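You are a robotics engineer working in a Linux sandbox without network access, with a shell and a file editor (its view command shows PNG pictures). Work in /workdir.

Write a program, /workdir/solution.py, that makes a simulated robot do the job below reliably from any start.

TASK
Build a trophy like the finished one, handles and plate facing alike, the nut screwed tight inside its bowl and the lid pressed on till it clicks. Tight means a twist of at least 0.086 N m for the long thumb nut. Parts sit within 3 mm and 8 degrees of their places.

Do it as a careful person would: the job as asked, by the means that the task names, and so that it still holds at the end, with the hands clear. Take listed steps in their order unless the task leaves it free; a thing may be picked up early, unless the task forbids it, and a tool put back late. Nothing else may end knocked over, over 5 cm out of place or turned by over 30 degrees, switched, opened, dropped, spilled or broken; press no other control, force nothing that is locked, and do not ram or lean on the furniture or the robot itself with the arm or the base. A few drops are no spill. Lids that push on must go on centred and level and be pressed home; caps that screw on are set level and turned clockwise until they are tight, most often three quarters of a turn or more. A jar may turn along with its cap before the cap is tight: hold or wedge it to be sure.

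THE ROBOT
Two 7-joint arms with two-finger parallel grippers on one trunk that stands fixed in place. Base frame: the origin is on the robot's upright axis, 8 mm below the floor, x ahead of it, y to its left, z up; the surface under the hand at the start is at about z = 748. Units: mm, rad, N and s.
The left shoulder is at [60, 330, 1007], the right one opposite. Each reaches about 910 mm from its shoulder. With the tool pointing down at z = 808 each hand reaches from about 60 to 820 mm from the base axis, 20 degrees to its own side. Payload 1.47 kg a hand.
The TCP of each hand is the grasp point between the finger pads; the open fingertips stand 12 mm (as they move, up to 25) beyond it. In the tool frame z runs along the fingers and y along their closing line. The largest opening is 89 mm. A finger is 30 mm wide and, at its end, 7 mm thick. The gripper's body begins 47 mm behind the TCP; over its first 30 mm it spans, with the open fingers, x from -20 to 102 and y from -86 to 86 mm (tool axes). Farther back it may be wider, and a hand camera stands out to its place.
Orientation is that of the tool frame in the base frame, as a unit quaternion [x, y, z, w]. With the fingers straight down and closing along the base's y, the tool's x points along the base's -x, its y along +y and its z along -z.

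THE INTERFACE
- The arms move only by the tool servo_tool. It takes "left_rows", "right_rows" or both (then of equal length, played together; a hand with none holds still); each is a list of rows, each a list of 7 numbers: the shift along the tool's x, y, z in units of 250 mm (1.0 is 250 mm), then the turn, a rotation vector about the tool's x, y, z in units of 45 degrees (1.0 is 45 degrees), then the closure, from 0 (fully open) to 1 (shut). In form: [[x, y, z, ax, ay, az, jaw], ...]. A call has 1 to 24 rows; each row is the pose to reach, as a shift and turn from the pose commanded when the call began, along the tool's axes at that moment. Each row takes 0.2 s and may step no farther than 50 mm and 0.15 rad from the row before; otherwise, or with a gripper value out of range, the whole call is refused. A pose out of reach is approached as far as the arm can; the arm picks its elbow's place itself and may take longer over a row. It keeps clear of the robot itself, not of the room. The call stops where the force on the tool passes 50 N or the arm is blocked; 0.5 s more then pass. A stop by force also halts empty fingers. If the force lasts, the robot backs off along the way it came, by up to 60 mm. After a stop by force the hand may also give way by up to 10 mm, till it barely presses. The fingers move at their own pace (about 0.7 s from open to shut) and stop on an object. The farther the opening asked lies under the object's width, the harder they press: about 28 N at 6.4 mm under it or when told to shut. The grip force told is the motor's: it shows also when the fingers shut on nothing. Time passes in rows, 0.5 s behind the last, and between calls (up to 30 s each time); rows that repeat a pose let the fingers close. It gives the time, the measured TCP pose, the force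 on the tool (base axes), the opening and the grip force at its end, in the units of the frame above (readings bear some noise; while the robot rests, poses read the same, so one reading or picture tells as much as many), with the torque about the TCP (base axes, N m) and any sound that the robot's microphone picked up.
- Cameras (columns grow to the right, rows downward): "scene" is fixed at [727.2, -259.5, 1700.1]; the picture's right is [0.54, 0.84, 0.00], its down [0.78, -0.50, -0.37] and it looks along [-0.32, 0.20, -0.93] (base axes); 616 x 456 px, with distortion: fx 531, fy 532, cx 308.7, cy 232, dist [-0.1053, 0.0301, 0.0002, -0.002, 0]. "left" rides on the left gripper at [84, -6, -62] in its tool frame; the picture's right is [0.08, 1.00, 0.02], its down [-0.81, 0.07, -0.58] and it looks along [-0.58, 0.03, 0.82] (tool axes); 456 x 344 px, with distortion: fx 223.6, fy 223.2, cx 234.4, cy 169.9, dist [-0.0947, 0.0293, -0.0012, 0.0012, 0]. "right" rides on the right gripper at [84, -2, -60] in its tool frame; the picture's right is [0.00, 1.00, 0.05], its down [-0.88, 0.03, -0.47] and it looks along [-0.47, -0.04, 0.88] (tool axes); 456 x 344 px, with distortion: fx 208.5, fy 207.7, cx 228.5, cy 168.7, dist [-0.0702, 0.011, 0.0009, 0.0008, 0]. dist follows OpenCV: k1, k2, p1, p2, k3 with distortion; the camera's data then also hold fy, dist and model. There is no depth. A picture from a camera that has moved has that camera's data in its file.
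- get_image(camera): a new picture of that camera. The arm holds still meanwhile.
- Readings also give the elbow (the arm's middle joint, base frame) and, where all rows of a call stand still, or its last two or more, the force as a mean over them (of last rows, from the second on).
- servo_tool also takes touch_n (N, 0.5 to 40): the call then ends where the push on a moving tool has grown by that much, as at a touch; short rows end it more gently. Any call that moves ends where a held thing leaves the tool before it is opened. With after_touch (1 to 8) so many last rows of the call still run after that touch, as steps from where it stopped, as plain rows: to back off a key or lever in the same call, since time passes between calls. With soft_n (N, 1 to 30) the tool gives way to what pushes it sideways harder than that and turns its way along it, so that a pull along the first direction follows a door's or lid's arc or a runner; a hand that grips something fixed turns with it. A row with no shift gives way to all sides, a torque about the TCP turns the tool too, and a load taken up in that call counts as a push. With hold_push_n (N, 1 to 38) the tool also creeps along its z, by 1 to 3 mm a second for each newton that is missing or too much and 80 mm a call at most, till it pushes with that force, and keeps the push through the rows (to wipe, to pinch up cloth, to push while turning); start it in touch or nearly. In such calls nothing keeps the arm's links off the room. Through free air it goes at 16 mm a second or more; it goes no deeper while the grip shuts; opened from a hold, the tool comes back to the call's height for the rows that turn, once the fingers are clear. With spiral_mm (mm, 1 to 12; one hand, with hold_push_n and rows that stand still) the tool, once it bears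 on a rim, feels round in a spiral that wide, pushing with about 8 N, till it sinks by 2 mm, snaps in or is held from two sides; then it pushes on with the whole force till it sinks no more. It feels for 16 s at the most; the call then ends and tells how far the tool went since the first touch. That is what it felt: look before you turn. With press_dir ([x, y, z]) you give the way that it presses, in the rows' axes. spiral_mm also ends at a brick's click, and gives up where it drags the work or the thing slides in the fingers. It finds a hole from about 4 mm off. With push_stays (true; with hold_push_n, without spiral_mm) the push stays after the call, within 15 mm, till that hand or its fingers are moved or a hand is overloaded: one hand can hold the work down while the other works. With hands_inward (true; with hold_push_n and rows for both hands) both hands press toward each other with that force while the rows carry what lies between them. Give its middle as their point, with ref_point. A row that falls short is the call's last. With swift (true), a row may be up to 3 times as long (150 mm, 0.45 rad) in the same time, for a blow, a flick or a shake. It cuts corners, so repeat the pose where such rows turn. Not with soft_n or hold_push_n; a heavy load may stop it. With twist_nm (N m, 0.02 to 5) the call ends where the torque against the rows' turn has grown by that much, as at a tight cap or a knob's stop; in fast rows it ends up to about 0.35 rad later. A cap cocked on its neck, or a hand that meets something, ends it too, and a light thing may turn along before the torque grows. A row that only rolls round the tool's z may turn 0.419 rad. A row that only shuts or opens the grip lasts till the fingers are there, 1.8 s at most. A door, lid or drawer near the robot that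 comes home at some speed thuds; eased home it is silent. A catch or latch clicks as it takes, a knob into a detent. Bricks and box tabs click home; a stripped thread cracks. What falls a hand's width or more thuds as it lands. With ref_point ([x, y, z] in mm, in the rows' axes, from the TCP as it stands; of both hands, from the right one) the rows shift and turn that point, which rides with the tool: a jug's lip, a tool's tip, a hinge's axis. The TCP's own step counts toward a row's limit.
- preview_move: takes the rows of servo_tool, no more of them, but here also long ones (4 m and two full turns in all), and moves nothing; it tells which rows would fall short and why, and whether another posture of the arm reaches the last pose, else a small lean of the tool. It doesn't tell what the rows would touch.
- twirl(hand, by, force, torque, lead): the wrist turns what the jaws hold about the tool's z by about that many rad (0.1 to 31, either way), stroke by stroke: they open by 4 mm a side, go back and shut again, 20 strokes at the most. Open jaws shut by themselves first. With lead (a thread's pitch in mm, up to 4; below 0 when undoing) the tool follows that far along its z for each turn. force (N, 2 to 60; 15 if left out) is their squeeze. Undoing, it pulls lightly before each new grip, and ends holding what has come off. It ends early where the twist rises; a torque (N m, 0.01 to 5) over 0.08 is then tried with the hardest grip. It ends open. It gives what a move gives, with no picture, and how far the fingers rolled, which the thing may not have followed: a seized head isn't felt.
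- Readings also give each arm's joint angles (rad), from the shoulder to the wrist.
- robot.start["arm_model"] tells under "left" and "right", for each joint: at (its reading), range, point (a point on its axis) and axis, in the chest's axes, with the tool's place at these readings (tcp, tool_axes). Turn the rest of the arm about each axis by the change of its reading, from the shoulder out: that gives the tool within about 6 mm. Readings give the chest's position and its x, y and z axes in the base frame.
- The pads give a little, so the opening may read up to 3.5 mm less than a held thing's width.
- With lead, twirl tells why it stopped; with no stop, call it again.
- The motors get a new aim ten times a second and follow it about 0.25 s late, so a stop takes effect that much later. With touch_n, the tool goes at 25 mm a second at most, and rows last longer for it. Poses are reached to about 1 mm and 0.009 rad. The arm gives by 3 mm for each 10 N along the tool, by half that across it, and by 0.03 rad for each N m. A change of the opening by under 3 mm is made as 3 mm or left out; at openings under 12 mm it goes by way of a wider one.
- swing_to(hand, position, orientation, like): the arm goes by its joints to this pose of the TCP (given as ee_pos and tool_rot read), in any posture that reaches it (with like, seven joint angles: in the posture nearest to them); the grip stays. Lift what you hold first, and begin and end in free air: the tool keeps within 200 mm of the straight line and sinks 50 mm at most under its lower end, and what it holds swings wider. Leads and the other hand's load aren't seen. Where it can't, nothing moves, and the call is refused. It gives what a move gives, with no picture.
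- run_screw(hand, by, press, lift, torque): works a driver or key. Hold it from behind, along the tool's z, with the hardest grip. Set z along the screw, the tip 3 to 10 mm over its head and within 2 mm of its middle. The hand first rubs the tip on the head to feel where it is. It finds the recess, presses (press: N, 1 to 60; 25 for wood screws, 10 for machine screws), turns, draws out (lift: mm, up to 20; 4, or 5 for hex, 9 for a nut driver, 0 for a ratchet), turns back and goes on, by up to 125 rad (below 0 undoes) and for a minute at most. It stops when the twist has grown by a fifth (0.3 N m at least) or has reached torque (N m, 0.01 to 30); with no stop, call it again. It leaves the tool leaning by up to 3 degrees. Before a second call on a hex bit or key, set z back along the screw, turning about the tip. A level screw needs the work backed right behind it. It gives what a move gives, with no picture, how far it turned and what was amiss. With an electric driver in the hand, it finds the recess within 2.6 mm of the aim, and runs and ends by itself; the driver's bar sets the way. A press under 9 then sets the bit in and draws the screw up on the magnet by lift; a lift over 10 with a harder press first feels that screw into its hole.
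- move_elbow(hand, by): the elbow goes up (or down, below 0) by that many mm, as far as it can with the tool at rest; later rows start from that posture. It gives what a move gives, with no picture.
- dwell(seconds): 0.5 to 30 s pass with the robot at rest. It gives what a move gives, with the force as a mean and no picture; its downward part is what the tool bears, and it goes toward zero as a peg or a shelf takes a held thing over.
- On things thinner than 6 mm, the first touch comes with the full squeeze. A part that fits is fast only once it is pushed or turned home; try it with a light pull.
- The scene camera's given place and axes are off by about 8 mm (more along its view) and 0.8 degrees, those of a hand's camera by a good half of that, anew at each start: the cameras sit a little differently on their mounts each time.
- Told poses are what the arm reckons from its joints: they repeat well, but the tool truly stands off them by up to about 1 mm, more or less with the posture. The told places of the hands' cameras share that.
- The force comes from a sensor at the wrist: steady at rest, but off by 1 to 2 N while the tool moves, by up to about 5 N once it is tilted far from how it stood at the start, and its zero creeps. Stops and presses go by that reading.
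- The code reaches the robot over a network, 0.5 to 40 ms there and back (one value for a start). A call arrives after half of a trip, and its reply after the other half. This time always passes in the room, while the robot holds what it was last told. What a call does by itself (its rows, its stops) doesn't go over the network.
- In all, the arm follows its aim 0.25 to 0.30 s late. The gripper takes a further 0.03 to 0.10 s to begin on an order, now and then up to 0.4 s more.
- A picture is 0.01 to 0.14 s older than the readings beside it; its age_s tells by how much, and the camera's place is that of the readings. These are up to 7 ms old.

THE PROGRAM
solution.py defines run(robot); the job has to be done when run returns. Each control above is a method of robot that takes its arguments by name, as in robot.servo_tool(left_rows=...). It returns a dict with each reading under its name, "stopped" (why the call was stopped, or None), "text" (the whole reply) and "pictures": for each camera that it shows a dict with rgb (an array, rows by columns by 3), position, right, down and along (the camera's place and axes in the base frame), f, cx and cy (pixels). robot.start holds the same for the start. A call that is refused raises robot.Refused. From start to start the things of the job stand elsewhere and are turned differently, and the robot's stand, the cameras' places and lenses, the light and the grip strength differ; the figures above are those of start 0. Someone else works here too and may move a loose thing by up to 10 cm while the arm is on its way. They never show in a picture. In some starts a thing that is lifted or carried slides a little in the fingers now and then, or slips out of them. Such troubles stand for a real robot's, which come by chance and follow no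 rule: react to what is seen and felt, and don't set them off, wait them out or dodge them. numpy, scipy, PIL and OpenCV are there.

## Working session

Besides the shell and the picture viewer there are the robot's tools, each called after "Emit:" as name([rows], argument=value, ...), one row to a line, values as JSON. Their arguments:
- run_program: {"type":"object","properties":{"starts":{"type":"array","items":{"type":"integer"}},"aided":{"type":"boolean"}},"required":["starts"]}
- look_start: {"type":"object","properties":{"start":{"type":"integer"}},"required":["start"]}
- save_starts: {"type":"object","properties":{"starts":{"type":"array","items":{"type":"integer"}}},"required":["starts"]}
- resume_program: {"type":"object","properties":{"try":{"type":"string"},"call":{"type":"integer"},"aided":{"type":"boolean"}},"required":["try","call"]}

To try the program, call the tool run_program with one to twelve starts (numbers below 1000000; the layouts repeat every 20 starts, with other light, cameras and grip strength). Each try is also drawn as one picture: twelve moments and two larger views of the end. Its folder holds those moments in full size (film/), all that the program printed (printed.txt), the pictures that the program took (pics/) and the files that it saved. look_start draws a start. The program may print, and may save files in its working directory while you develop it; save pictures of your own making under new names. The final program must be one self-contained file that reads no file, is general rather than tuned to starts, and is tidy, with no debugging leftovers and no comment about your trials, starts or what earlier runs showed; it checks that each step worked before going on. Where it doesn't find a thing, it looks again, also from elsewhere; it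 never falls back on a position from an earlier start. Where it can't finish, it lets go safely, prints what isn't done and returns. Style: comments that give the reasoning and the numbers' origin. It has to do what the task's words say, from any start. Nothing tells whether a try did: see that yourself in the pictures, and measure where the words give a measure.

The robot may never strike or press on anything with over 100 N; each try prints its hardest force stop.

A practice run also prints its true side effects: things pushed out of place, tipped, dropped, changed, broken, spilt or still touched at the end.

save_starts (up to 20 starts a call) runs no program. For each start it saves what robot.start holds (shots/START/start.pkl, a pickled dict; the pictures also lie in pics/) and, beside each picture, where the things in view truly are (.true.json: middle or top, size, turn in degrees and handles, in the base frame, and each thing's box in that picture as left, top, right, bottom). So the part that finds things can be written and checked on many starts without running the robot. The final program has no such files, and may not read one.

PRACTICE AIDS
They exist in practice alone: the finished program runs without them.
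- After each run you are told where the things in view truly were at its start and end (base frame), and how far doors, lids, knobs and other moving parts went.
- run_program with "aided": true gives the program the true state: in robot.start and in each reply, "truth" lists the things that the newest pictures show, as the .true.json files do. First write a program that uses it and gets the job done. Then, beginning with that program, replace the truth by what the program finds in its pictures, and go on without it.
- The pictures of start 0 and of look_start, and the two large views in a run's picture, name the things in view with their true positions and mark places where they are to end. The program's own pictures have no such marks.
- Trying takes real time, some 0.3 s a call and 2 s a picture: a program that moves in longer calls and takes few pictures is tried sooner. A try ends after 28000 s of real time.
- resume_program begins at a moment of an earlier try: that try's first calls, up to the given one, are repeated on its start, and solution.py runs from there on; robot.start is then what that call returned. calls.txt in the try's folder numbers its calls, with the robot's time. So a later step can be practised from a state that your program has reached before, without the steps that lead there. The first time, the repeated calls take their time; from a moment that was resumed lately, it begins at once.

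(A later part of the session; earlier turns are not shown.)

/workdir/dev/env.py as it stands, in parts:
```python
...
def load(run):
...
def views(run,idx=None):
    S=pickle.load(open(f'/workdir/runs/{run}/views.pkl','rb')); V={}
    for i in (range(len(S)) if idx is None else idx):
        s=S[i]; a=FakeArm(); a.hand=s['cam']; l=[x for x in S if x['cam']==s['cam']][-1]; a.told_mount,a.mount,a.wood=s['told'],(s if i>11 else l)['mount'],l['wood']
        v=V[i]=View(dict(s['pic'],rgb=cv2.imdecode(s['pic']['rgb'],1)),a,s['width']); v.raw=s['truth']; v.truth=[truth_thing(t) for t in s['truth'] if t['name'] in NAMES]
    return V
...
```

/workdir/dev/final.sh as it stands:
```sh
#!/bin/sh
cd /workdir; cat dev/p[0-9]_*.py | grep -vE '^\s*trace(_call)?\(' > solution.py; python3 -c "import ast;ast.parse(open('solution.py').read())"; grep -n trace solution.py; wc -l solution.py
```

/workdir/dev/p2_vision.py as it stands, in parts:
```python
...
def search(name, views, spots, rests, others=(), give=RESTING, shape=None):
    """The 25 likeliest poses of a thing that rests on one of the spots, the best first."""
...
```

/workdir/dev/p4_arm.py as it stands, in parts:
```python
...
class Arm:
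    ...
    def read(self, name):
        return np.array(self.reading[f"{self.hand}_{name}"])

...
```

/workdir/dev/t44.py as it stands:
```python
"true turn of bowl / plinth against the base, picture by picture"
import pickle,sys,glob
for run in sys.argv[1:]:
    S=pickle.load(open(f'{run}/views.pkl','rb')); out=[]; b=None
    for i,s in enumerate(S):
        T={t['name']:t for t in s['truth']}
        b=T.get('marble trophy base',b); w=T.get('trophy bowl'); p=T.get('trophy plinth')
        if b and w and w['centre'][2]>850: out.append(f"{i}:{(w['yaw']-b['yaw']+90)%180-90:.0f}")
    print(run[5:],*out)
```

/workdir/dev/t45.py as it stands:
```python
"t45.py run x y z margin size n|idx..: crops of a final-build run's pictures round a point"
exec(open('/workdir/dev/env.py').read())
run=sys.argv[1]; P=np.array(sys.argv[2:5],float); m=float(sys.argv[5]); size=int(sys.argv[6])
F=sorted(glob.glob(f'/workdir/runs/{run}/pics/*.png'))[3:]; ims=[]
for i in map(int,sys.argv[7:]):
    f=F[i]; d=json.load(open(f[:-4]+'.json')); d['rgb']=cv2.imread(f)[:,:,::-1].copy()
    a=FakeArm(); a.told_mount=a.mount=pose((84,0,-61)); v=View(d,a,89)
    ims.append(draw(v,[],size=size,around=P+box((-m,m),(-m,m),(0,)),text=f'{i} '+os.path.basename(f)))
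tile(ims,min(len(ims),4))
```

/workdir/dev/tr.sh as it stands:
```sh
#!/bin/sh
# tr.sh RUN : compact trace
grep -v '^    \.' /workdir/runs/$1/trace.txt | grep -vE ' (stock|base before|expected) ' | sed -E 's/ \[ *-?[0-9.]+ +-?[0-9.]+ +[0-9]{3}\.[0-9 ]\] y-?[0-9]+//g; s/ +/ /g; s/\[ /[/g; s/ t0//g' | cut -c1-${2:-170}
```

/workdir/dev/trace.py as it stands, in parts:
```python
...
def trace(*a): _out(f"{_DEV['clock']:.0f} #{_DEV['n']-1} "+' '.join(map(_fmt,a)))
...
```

Emit:
run_program(starts=[200,206,209,189], aided=true)

```text
start 200: the program ran to its end; ended at 677 s after 282 calls; force stops 0; side effects: none; picture: runs/037_start200/film.png
truly, at the start (base frame, mm): marble trophy base middle [603.0, -89.0, 822.0], turned -99.0 degrees; trophy plate middle [500.0, -176.0, 767.0], turned -171.0 degrees; trophy plinth middle [450.0, -261.0, 758.0], turned -86.0 degrees; trophy collar middle [521.0, -303.0, 755.0], turned -66.0 degrees; trophy column middle [569.0, -240.0, 772.0], turned -73.0 degrees; trophy collar middle [583.0, 75.0, 755.0], turned -75.0 degrees; trophy stem middle [591.0, 134.0, 763.0], turned -155.0 degrees; trophy bowl middle [510.0, 115.0, 769.0], turned -132.0 degrees; long thumb nut middle [552.0, 209.0, 759.0], turned -40.0 degrees; star lid middle [466.0, -424.0, 778.0], turned 21.0 degrees; red trophy parts tray middle [499.0, -251.0, 756.0], turned 56.0 degrees; blue trophy parts tray middle [543.0, 158.0, 754.0], turned 81.0 degrees
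truly, at the end (base frame, mm): marble trophy base middle [603.0, -88.0, 822.0], turned -99.0 degrees; trophy plate middle [562.0, -82.0, 793.0], turned -99.0 degrees; trophy plinth middle [617.0, -90.0, 784.0], turned 171.0 degrees; trophy collar middle [617.0, -90.0, 795.0], turned -68.0 degrees; trophy column middle [617.0, -90.0, 820.0], turned -99.0 degrees; trophy collar middle [617.0, -90.0, 845.0], turned 118.0 degrees; trophy stem middle [617.0, -90.0, 861.0], turned 99.0 degrees; trophy bowl middle [617.0, -90.0, 891.0], turned 80.0 degrees; long thumb nut middle [617.0, -90.0, 904.0], turned 88.0 degrees; star lid middle [617.0, -90.0, 934.0], turned -99.0 degrees; blunt pencil middle [574.0, -561.0, 751.0], turned 87.0 degrees
The trophy is built: the nut is tight and the lid has clicked.
clock 677 real 991 pics 55

start 206: the program ran to its end; ended at 708 s after 310 calls; force stops 0; side effects: none; picture: runs/037_start206/film.png
truly, at the start (base frame, mm): marble trophy base middle [611.0, -125.0, 819.0], turned -150.0 degrees; trophy plate middle [556.0, 59.0, 764.0], turned 159.0 degrees; trophy plinth middle [599.0, 108.0, 755.0], turned -28.0 degrees; trophy collar middle [514.0, 143.0, 752.0], turned -129.0 degrees; trophy column middle [507.0, 91.0, 769.0], turned 36.0 degrees; trophy collar middle [422.0, -284.0, 752.0], turned 26.0 degrees; trophy stem middle [442.0, -351.0, 760.0], turned -51.0 degrees; trophy bowl middle [514.0, -259.0, 766.0], turned -148.0 degrees; long thumb nut middle [458.0, -393.0, 768.0], turned -168.0 degrees; star lid middle [528.0, -354.0, 779.0], turned 118.0 degrees; blue trophy parts tray middle [478.0, -322.0, 751.0], turned -84.0 degrees; paint brush middle [607.0, -361.0, 750.0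], turned 97.0 degrees; paint brush middle [654.0, -373.0, 750.0], turned 82.0 degrees; blunt pencil middle [586.0, -603.0, 748.0], turned 78.0 degrees; red trophy parts tray middle [548.0, 102.0, 753.0], turned -113.0 degrees; blunt pencil middle [613.0, -640.0, 748.0], turned 78.0 degrees
truly, at the end (base frame, mm): marble trophy base middle [612.0, -124.0, 819.0], turned -150.0 degrees; trophy plate middle [591.0, -88.0, 790.0], turned -150.0 degrees; trophy plinth middle [619.0, -136.0, 781.0], turned 120.0 degrees; trophy collar middle [619.0, -137.0, 842.0], turned 157.0 degrees; trophy collar middle [619.0, -136.0, 792.0], turned -95.0 degrees; trophy stem middle [619.0, -137.0, 858.0], turned -65.0 degrees; trophy bowl middle [618.0, -137.0, 888.0], turned -149.0 degrees; long thumb nut middle [619.0, -137.0, 901.0], turned -36.0 degrees; star lid middle [618.0, -137.0, 931.0], turned -150.0 degrees; blue trophy parts tray middle [478.0, -322.0, 751.0], turned -84.0 degrees
Setback with the nut: the nut isn't tight yet
The trophy is built: the nut is tight and the lid has clicked.
clock 708 real 1062 pics 56

start 209: the program ran to its end; ended at 883 s after 367 calls; force stops 0; side effects: none; picture: runs/037_start209/film.png
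truly, at the start (base frame, mm): marble trophy base middle [569.0, -12.0, 805.0], turned 134.0 degrees; trophy plate middle [569.0, 169.0, 750.0], turned 87.0 degrees; trophy plinth middle [631.0, 241.0, 741.0], turned 118.0 degrees; trophy collar middle [558.0, 274.0, 738.0], turned 71.0 degrees; trophy column middle [517.0, 221.0, 755.0], turned -132.0 degrees; trophy collar middle [476.0, -148.0, 738.0], turned 87.0 degrees; trophy stem middle [491.0, -198.0, 746.0], turned 51.0 degrees; trophy bowl middle [557.0, -150.0, 752.0], turned 127.0 degrees; long thumb nut middle [479.0, -377.0, 738.0], turned 122.0 degrees; star lid middle [532.0, -253.0, 765.0], turned 85.0 degrees; blue trophy parts tray middle [511.0, -209.0, 737.0], turned -86.0 degrees; paint brush middle [647.0, -254.0, 736.0], turned 80.0 degrees; paint brush middle [672.0, -258.0, 736.0], turned 83.0 degrees; red trophy parts tray middle [563.0, 216.0, 739.0], turned -121.0 degrees; wooden door plaque middle [766.0, -206.0, 736.0], turned 84.0 degrees
truly, at the end (base frame, mm): marble trophy base middle [569.0, -12.0, 805.0], turned 133.0 degrees; trophy plate middle [600.0, 17.0, 776.0], turned 133.0 degrees; trophy plinth middle [559.0, -21.0, 767.0], turned -136.0 degrees; trophy collar middle [558.0, -21.0, 828.0], turned 157.0 degrees; trophy column middle [558.0, -21.0, 803.0], turned 7.0 degrees; trophy collar middle [558.0, -21.0, 778.0], turned -155.0 degrees; trophy stem middle [559.0, -22.0, 844.0], turned -173.0 degrees; trophy bowl middle [559.0, -21.0, 874.0], turned 132.0 degrees; long thumb nut middle [559.0, -21.0, 887.0], turned 108.0 degrees; star lid middle [559.0, -21.0, 917.0], turned 133.0 degrees; finished trophy middle [607.0, 440.0, 839.0], turned -68.0 degrees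; blunt pencil middle [558.0, -494.0, 734.0], turned 81.0 degrees
truly, parts that move: sharpener crank turns from 0 (shut) to 360 (open) degrees: -0 at the start, -0 to -0 on the way, -0 at the end; glue gun stand switch turns from -12 (shut) to 12 (open) degrees: -12 at the start, -12 to -12 on the way, -12 at the end; shavings drawer slides from 0 (shut) to 60 (open) mm: 0 at the start, 0 to 0 on the way, 0 at the end
Setback with the plinth: stopped in row 4 (left hand): the held thing left the tool; the commanded pose is now the measured one
Setback with the column: the column isn't where it was
The trophy is built: the nut is tight and the lid has clicked.
clock 883 real 1248 pics 81

start 189: the program ran to its end; ended at 860 s after 340 calls; force stops 0; side effects: none; picture: runs/037_start189/film.png
truly, at the start (base frame, mm): marble trophy base middle [569.0, -12.0, 819.0], turned 134.0 degrees; trophy plate middle [569.0, 169.0, 764.0], turned 87.0 degrees; trophy plinth middle [631.0, 241.0, 755.0], turned 118.0 degrees; trophy collar middle [558.0, 274.0, 752.0], turned 71.0 degrees; trophy column middle [517.0, 221.0, 769.0], turned -132.0 degrees; trophy collar middle [476.0, -148.0, 752.0], turned 87.0 degrees; trophy stem middle [491.0, -198.0, 760.0], turned 51.0 degrees; trophy bowl middle [557.0, -150.0, 766.0], turned 127.0 degrees; long thumb nut middle [479.0, -377.0, 752.0], turned 122.0 degrees; star lid middle [532.0, -253.0, 779.0], turned 85.0 degrees; red trophy parts tray middle [563.0, 216.0, 753.0], turned -121.0 degrees; blue trophy parts tray middle [511.0, -209.0, 751.0], turned -86.0 degrees; finished trophy middle [607.0, 440.0, 853.0], turned -68.0 degrees; paint brush middle [647.0, -254.0, 750.0],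 turned 80.0 degrees; paint brush middle [672.0, -258.0, 750.0], turned 83.0 degrees
truly, at the end (base frame, mm): marble trophy base middle [569.0, -11.0, 819.0], turned 133.0 degrees; trophy plate middle [600.0, 17.0, 790.0], turned 133.0 degrees; trophy plinth middle [559.0, -21.0, 781.0], turned 43.0 degrees; trophy collar middle [559.0, -22.0, 842.0], turned -96.0 degrees; trophy column middle [560.0, -21.0, 817.0], turned 8.0 degrees; trophy collar middle [560.0, -21.0, 792.0], turned -149.0 degrees; trophy stem middle [559.0, -21.0, 858.0], turned -92.0 degrees; trophy bowl middle [560.0, -21.0, 888.0], turned 129.0 degrees; long thumb nut middle [559.0, -21.0, 901.0], turned -30.0 degrees; star lid middle [560.0, -21.0, 931.0], turned -47.0 degrees; blunt pencil middle [558.0, -494.0, 748.0], turned 81.0 degrees; finished trophy middle [607.0, 440.0, 853.0], turned -68.0 degrees
truly, parts that move: sharpener crank turns from 0 (shut) to 360 (open) degrees: -0 at the start, -0 to -0 on the way, -0 at the end; shavings drawer slides from 0 (shut) to 60 (open) mm: 0 at the start, 0 to 0 on the way, 0 at the end
Setback with the nut: the nut isn't where it was
The trophy is built: the nut is tight and the lid has clicked.
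clock 860 real 1226 pics 71
```

```bash
cd /workdir; export OMP_NUM_THREADS=1 OPENBLAS_NUM_THREADS=1; python3 dev/t44.py runs/037_*; sh dev/tr.sh 037_start189 120 | sed -n '/MOVE <bowl/,$p' | grep -v "base <"; echo; sh dev/tr.sh 037_start206 120 | sed -n '/MOVE <nut/,$p' | grep -v "base <"; awk '/placed <nut/{f=1} /MOVE <lid/{f=0} f' runs/037_start206/trace.txt | grep -E "rolled" | tr -s ' ' | sed 's/q\[[^]]*\]//' | cut -c1-250
```

```text
037_start189 40:-1 41:0 42:0 43:0 44:0 45:0 46:0 47:0 48:0 49:0 50:0 51:0 52:0 53:0 54:0 55:0 56:0 57:0 58:0 59:0 60:0 61:0 62:0 63:0 64:0 65:-1 66:-1 67:-4 68:-4 69:-4 70:-4
037_start200 42:0 43:0 44:0 45:0 46:0 47:0 48:0 49:0 50:0 51:-1 52:-1 53:-1 54:-1
037_start206 42:1 43:0 44:0 45:0 46:0 47:0 48:0 49:-1 50:-1 51:-1 52:1 53:1 54:1 55:1
037_start209 68:0 69:0 70:0 71:0 72:0 73:0 74:0 75:0 76:0 77:-1 78:-1 79:-1 80:-1
343 #37 MOVE <bowl 0.61 E[-0.6 -0.2 -1.9] dy-0> right 20.00 0.00 74
353 #38 confirm <bowl 0.70 E[-0.9 -1.7 -1.9] dy0> 0.71
358 #39 confirm <bowl 0.71 E[-0.1 -2.3 -1.9] dy-1> 0.72
360 #39 gripped 57.60 25.0
370 #40 in hand <bowl 0.65 E[-0.2 -1.1 -1.7] t1 dy0> [-0.3 0.2 0.1]
377 #40 seated [0.6 -0.1 0.2] True
381 #41 placed <bowl 0.61 E[0.3 -1.6 -1.9] dy1>
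396 #43 confirm <nut 0.13 t90 E[95.6 13.4 -1.9] t90> 0.16
396 #43 SETBACK the nut isn't where it was
439 #55 SURVEY 742.11 <red tray 0.67> <blue tray 0.63> <base 0.60 E[-0.5 -1.1 -2.5] dy-0>
472 #57 confirm <nut 0.60 t90 E[-1.7 -0.8 -1.9] t90> 0.65
472 #57 inspect [4.4 12.9] <nut 0.55 t90 E[-1.7 -0.9 -1.9] t90>
472 #57 RELAY [419.2 -16.8 750.1] left
500 #58 confirm <nut 0.69 t90 E[0.6 0.9 -1.9] t90> 0.70
506 #59 confirm <nut 0.62 t90 E[-1.6 0.3 -1.9] t90> 0.71
507 #59 gripped 15.70 25.3
546 #61 confirm <nut 0.51 t90 E[-2.1 -0.3 -1.9] t90> 0.58
546 #61 inspect [38.2 5.9] <nut 0.55 t90 E[-2. -0.2 -1.9] t90>
546 #61 MOVE <nut 0.55 t90 E[-2. -0.2 -1.9] t90> left 14.83 -90.00 32
553 #62 confirm <nut 0.54 t90 E[-2. 1. -1.9] t90> 0.59
559 #63 confirm <nut 0.36 t90 E[-2. 1.4 -1.9] t90> 0.50
560 #63 gripped 15.70 24.9
574 #64 in hand <nut 0.63 E[-1.5 -0.3 0.9]> [-0.2 -0.3 3. ]
583 #64 CAUGHT 2.89 2.69
586 #64 sideways True [0.8 -0.3 0.9] [0.5 0.2 -0.1]
587 #64 seated [-0.5 -1.6 4.6] True
594 #65 placed <nut 0.84 E[-0.3 0.2 -1.9]>
606 #66 gap 7.34
611 #66 gripped 16.00 24.5
802 #66 twirled the twist at the wrist rose to the torque asked for [-0.1 -0.4 3.3]
808 #66 gap 1.34
810 #66 MOVE <lid 0.59 E[-0.1 -0.7 -2.4] dy-0> right 20.00 0.00 23
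819 #67 confirm <lid 0.70 E[-0.2 0.5 -2.4] dy-2> 0.70
825 #68 confirm <lid 0.72 E[0.3 0.8 -2.4] dy-1> 0.72
826 #68 gripped 7.90 24.6
842 #69 in hand <lid 0.69 E[0.6 -1.8 -1.1] t1 dy-0> [-0.1 0.2 1.1]
847 #69 seated [0.7 -0.4 1.5] True
851 #69 SNAP 20
856 #70 placed <lid 0.68 E[0.4 -1.7 -1.9] dy-0>

415 #43 MOVE <nut 0.65 E[0.6 1.2 0.4]> right 18.78 0.00 32
422 #44 confirm <nut 0.77 E[-0.2 0.9 0.4]> 0.75
427 #45 confirm <nut 0.72 E[-0.5 1.4 0.4]> 0.71
428 #45 gripped 15.90 25.5
443 #46 in hand <nut 0.57 E[0.4 0.2 -0. ] t1> [0.1 -0.2 -0. ]
452 #46 CAUGHT 3.47 -2.03
453 #46 seated [0.4 0.5 -2.5] True
456 #47 placed <nut 0.72 E[0.3 -0.9 0.3]>
466 #48 gap 4.51
471 #48 gripped 15.90 25.5
608 #48 twirled None [-0.4 0.2 -0.6]
614 #48 gap -1.69
615 #48 SETBACK the nut isn't tight yet
625 #49 placed <nut 0.25 E[2.1 1.2 6.3]>
630 #50 placed <nut 0.83 E[1. 2.6 0.3]>
642 #51 gap -1.48
647 #51 gripped 15.90 25.1
661 #51 twirled the twist at the wrist rose to the torque asked for [-0.9 -0.4 -2.2]
668 #51 gap -1.68
668 #51 MOVE <lid 0.58 E[0.5 1.4 -0.1] dy-1> right 20.00 0.00 23
674 #52 confirm <lid 0.66 E[0.4 0.7 -0.1] dy1> 0.66
680 #53 confirm <lid 0.63 E[-0. 0.5 -0.1] dy0> 0.66
680 #53 gripped 8.00 25.3
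689 #54 in hand <lid 0.71 E[1.1 1.3 -1. ] dy-0> [-0.5 -0.2 -0. ]
694 #54 seated [-0.6 -0.5 0.1] True
699 #54 SNAP 20
704 #55 placed <lid 0.60 E[2.1 2.1 0.3] dy1>
 . 539.8 r [ 618.1 -136.5 934.5] e[-0.5 -0.5 -2.9] r533 F[0.1 0.1 0.1] w24.8  ['fingers rolled: 19.373', 'strokes: 7']
 . 607.5 r [ 618.3 -136.4 932.7] e[ 0.2 0.1 -1.8] r459 F[ 0. -0.1 0. ] w24.8  ['fingers rolled: 18.396', 'strokes: 7']
 . 660.7 r [ 618.3 -136.2 931.1] e[-0.9 -0.2 -0.5] r475 F[-0.4 -0.1 -0.1] w24.8  ['fingers rolled: 0.175', 'strokes: 2', 'stopped: the twist at the wrist rose to the torque asked for']
```

```bash
cd /workdir; export OMP_NUM_THREADS=1 OPENBLAS_NUM_THREADS=1; cat > dev/t46.py <<'EOF'
import pickle,sys,re
for run in sys.argv[1:]:
    s=open(f'{run}/trace.txt').read(); S=pickle.load(open(f'{run}/views.pkl','rb'))
    for m in re.finditer(r'#(\d+) twirled.*(\[.*\])',s):
        i=int(m[1]); 
        def state(r):
            D={}
            for k in r:
                for t in S[k]['truth']:
                    n=t['name'].split()[-1]
                    if n in('base','plinth','collar','column','stem','bowl','nut'): D.setdefault(n+(str(int(t['centre'][2]>812)) if n=='collar' else ''),t['yaw'])
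            return D
        a,b=state(range(i,i-3,-1)),state(range(i+1,len(S)))
        L=[l for l in s[:m.start()].split('\n') if 'fingers rolled' in l][-3:]
        print(run[5:],L[-1].split()[2],{k:(b[k]-a[k]+180)%360-180 for k in ('base','plinth','collar0','column','collar1','stem','bowl') if k in a and k in b and b[k]!=a[k]},[re.search(r'rolled: ([\d.]+).*strokes: (\d+)',l).groups() for l in L],m[2],re.search(r'q\[[^]]*\]',L[-1])[0].replace('  ',' '))
EOF
python3 dev/t46.py runs/03[457]_*; grep -n twirl runs/037_start189/calls.txt
```

```text
034_start145 l {'plinth': -1.0, 'collar0': -1.0, 'stem': -1.0, 'bowl': -1.0} [('18.675', '7'), ('19.024', '7'), ('0.192', '2')] [ 0.2  0.8 -2.2] q[ 0.3 0.2 0.2 2. -0.1 1. -0. ]
034_start160 r {} [('19.548', '7'), ('18.151', '8')] [-0.9 -0.4  0.7] q[ 0.5 0.5 -0.1 1.5 0.1 1.1 1.6]
034_start161 r {} [('19.024', '7'), ('18.675', '7'), ('0.017', '2')] [-0.3  0.3  1.6] q[ 0.3 0.5 0.2 1.4 -0.1 1.2 -0.1]
034_start162 l {} [('18.675', '7'), ('18.85', '7'), ('0.175', '2')] [-0.3 -0.2  0.4] q[ 0.3 0.1 0.3 2. -0.  1.  0.2]
034_start163 l {} [('20.246', '7'), ('17.523', '8')] [0.  0.8 1.5] q[ 0.4 0.3 0.4 1.8 -0.1 1.1 -0.5]
034_start164 l {} [('19.897', '7'), ('17.715', '9')] [-0.6 -0.2  1.8] q[ 0.3 0.  0.3 2.2 -0.  1. -1. ]
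034_start165 l {'stem': -1.0} [('19.199', '7'), ('17.959', '8')] [ 0.3 -0.7 -1.9] q[ 0.2 0.2 0.4 1.9 -0.1 1. -1.7]
034_start166 r {'collar1': -1.0, 'bowl': -1.0} [('18.85', '7'), ('18.134', '8')] [-0.6 -0.4  1.5] q[ 0.5 0.4 -0.2 1.6 0.1 1.1 2.1]
034_start170 l {'column': -1.0} [('19.548', '7'), ('18.466', '8')] [-0.8 -0.9  0.3] q[ 0.3 0.4 0.6 1.7 -0.2 1.1 -1.5]
034_start172 l {} [('18.326', '7'), ('16.232', '6'), ('4.154', '4')] [-0.4  0.3  2.1] q[ 0.2 0.3 0.2 1.8 -0.1 1.1 -0.2]
034_start176 l {'stem': -1.0, 'bowl': -1.0} [('17.802', '7'), ('18.85', '7'), ('1.449', '4')] [-0.4  0.6  0.1] q[ 0.3 -0.  0.2 2.2 0.  1. -1.2]
034_start178 r {} [('19.722', '7'), ('18.134', '9')] [-0.2 -0.5  3.2] q[ 0.4 0.8 -0.1 1.  0.1 1.4 1.1]
035_start162 l {} [('18.151', '7'), ('18.85', '7'), ('0.524', '2')] [-0.2 -0.3  0.7] q[ 0.3 0.1 0.2 2. -0.  1.  0.7]
035_start167 r {} [('19.548', '7'), ('17.959', '8')] [-1.9  1.2 -0.9] q[ 0.6 0.5 -0.  1.4 0.  1.2 1.6]
035_start168 r {'collar0': -1.0, 'bowl': -1.0} [('19.722', '7'), ('17.994', '8')] [-0.5 -0.9  1.2] q[ 0.3 0.2 0.1 2. -0.  1.  1.3]
035_start169 l {'collar0': -1.0, 'column': -1.0, 'collar1': -2.0, 'stem': -3.0, 'bowl': -4.0} [('20.944', '8'), ('16.72', '8')] [-0.3 -0.1 -0.2] q[ 0.4 0.5 0.2 1.4 -0.1 1.2 -0.2]
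035_start171 l {} [('19.373', '7'), ('17.977', '8')] [-0.7  0.4  0.9] q[ 0.5 0.8 0.5 1.2 -0.3 1.3 -1.6]
035_start173 l {'column': -1.0, 'bowl': -1.0} [('19.722', '7'), ('17.715', '8')] [0.7 0.3 0.4] q[ 0.3 0.6 0.4 1.3 -0.2 1.2 -1.1]
035_start174 l {'plinth': -1.0, 'collar1': -1.0, 'stem': -1.0} [('16.93', '6'), ('18.85', '7'), ('1.868', '3')] [-0.3  0.6 -0.7] q[ 0.2 0.4 0.5 1.7 -0.2 1.1 -0.8]
035_start175 l {'stem': -1.0, 'bowl': -1.0} [('20.071', '7'), ('17.541', '8')] [-0.5 -0.4 -0.8] q[ 0.2 0.3 0.3 1.8 -0.1 1.1 -0.9]
035_start177 l {'collar0': -1.0, 'stem': -1.0, 'bowl': -1.0} [('17.279', '7'), ('18.85', '7'), ('1.484', '3')] [-1.6 -0.3 -0.2] q[ 0.5 0.8 0.4 1.1 -0.3 1.3 -1.4]
035_start178 r {'bowl': -1.0} [('19.722', '7'), ('18.326', '8')] [-1.  -0.3 -0.2] q[ 0.4 0.8 -0.1 1.  0.1 1.3 1.2]
035_start179 l {'column': 1.0} [('20.071', '7'), ('17.506', '8')] [-0.  -0.2  3.3] q[ 0.  0.4 0.3 1.6 -0.1 1.1 -1.1]
035_start183 l {'bowl': -1.0} [('20.944', '7'), ('16.738', '8')] [-0.1 -0.2 -0.4] q[ 0.4 0.3 0.4 1.8 -0.1 1. -0.4]
037_start189 l {'base': -1.0, 'collar0': -1.0, 'column': -2.0, 'collar1': -3.0, 'stem': -3.0, 'bowl': -4.0} [('19.024', '7'), ('18.85', '7'), ('9.46', '6')] [-0.1 -0.4  3.3] q[ 0.4 0.5 0.2 1.4 -0.1 1.2 -0.1]
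037_start200 r {'bowl': -1.0} [('18.151', '7'), ('18.85', '7'), ('0.716', '2')] [-0.3 -0.8 -0.7] q[ 0.2 0.5 0.2 1.5 -0.1 1.2 -0.2]
037_start206 r {'bowl': -1.0} [('19.373', '7'), ('18.396', '7')] [-0.4  0.2 -0.6] q[ 0.5 0.4 -0.2 1.6 0.1 1.1 2.3]
037_start206 r {'collar0': -1.0, 'bowl': 2.0} [('19.373', '7'), ('18.396', '7'), ('0.175', '2')] [-0.9 -0.4 -2.2] q[ 0.4 0.4 -0.1 1.6 0.1 1.1 1.4]
037_start209 l {'collar1': -1.0, 'stem': -1.0, 'bowl': -1.0} [('17.802', '7'), ('18.85', '7'), ('1.501', '3')] [0.1 0.8 0.7] q[ 0.4 0.5 0.3 1.5 -0.1 1.1 -0.4]
305:305 672.9 s twirl
306:306 742.2 s twirl
307:307 802.1 s twirl
```

```bash
cd /workdir; export OMP_NUM_THREADS=1 OPENBLAS_NUM_THREADS=1; awk '$2>110 && $2<215' runs/036_start200/calls.txt | awk '{printf "%s:%s%s ", $1,$2,($4=="get_image"?"P":($4=="swing_to"?"S":""))}'; python3 dev/t45.py 036_start200 565 -82 815 60 400 16 17 18 19
```

```text
45:110.7 46:110.7P 47:111.9 48:114.6 49:116.0 50:117.0 51:118.7 52:119.7 53:121.0 54:132.1 55:133.2 56:134.1 57:135.4 58:137.1 59:142.0S 60:143.9 61:143.9P 62:145.3 63:147.0S 64:148.7 65:148.7P 66:151.1 67:154.5S 68:154.5P 69:156.2S 70:156.2P 71:158.4S 72:158.4P 73:162.2S 74:162.3P 75:164.6S 76:164.6P 77:170.1S 78:170.1P 79:173.1S 80:174.5S 81:174.6P 82:176.2S 83:176.3P 84:178.4S 85:178.4P 86:182.3S 87:182.3P 88:184.6S 89:184.7P 90:190.1S 91:190.1P 
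```

View /workdir/view/s.png

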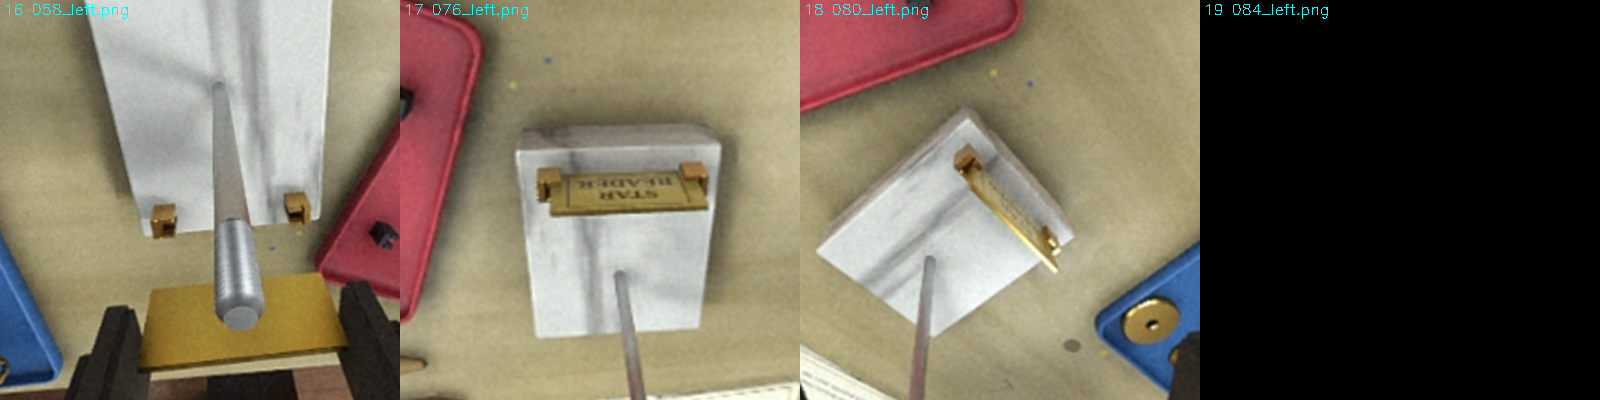

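```bash
cd /workdir && export OMP_NUM_THREADS=1 OPENBLAS_NUM_THREADS=1 && sh dev/final.sh && cmp solution.py dev/solution_036.py && echo same && python3 dev/lint.py; awk 'length>100' solution.py | wc -l; wc -l solution.py
```

```text
1786 solution.py
same
unused global run
undefined? corner outer
undefined? corner inner
0
1786 solution.py
```

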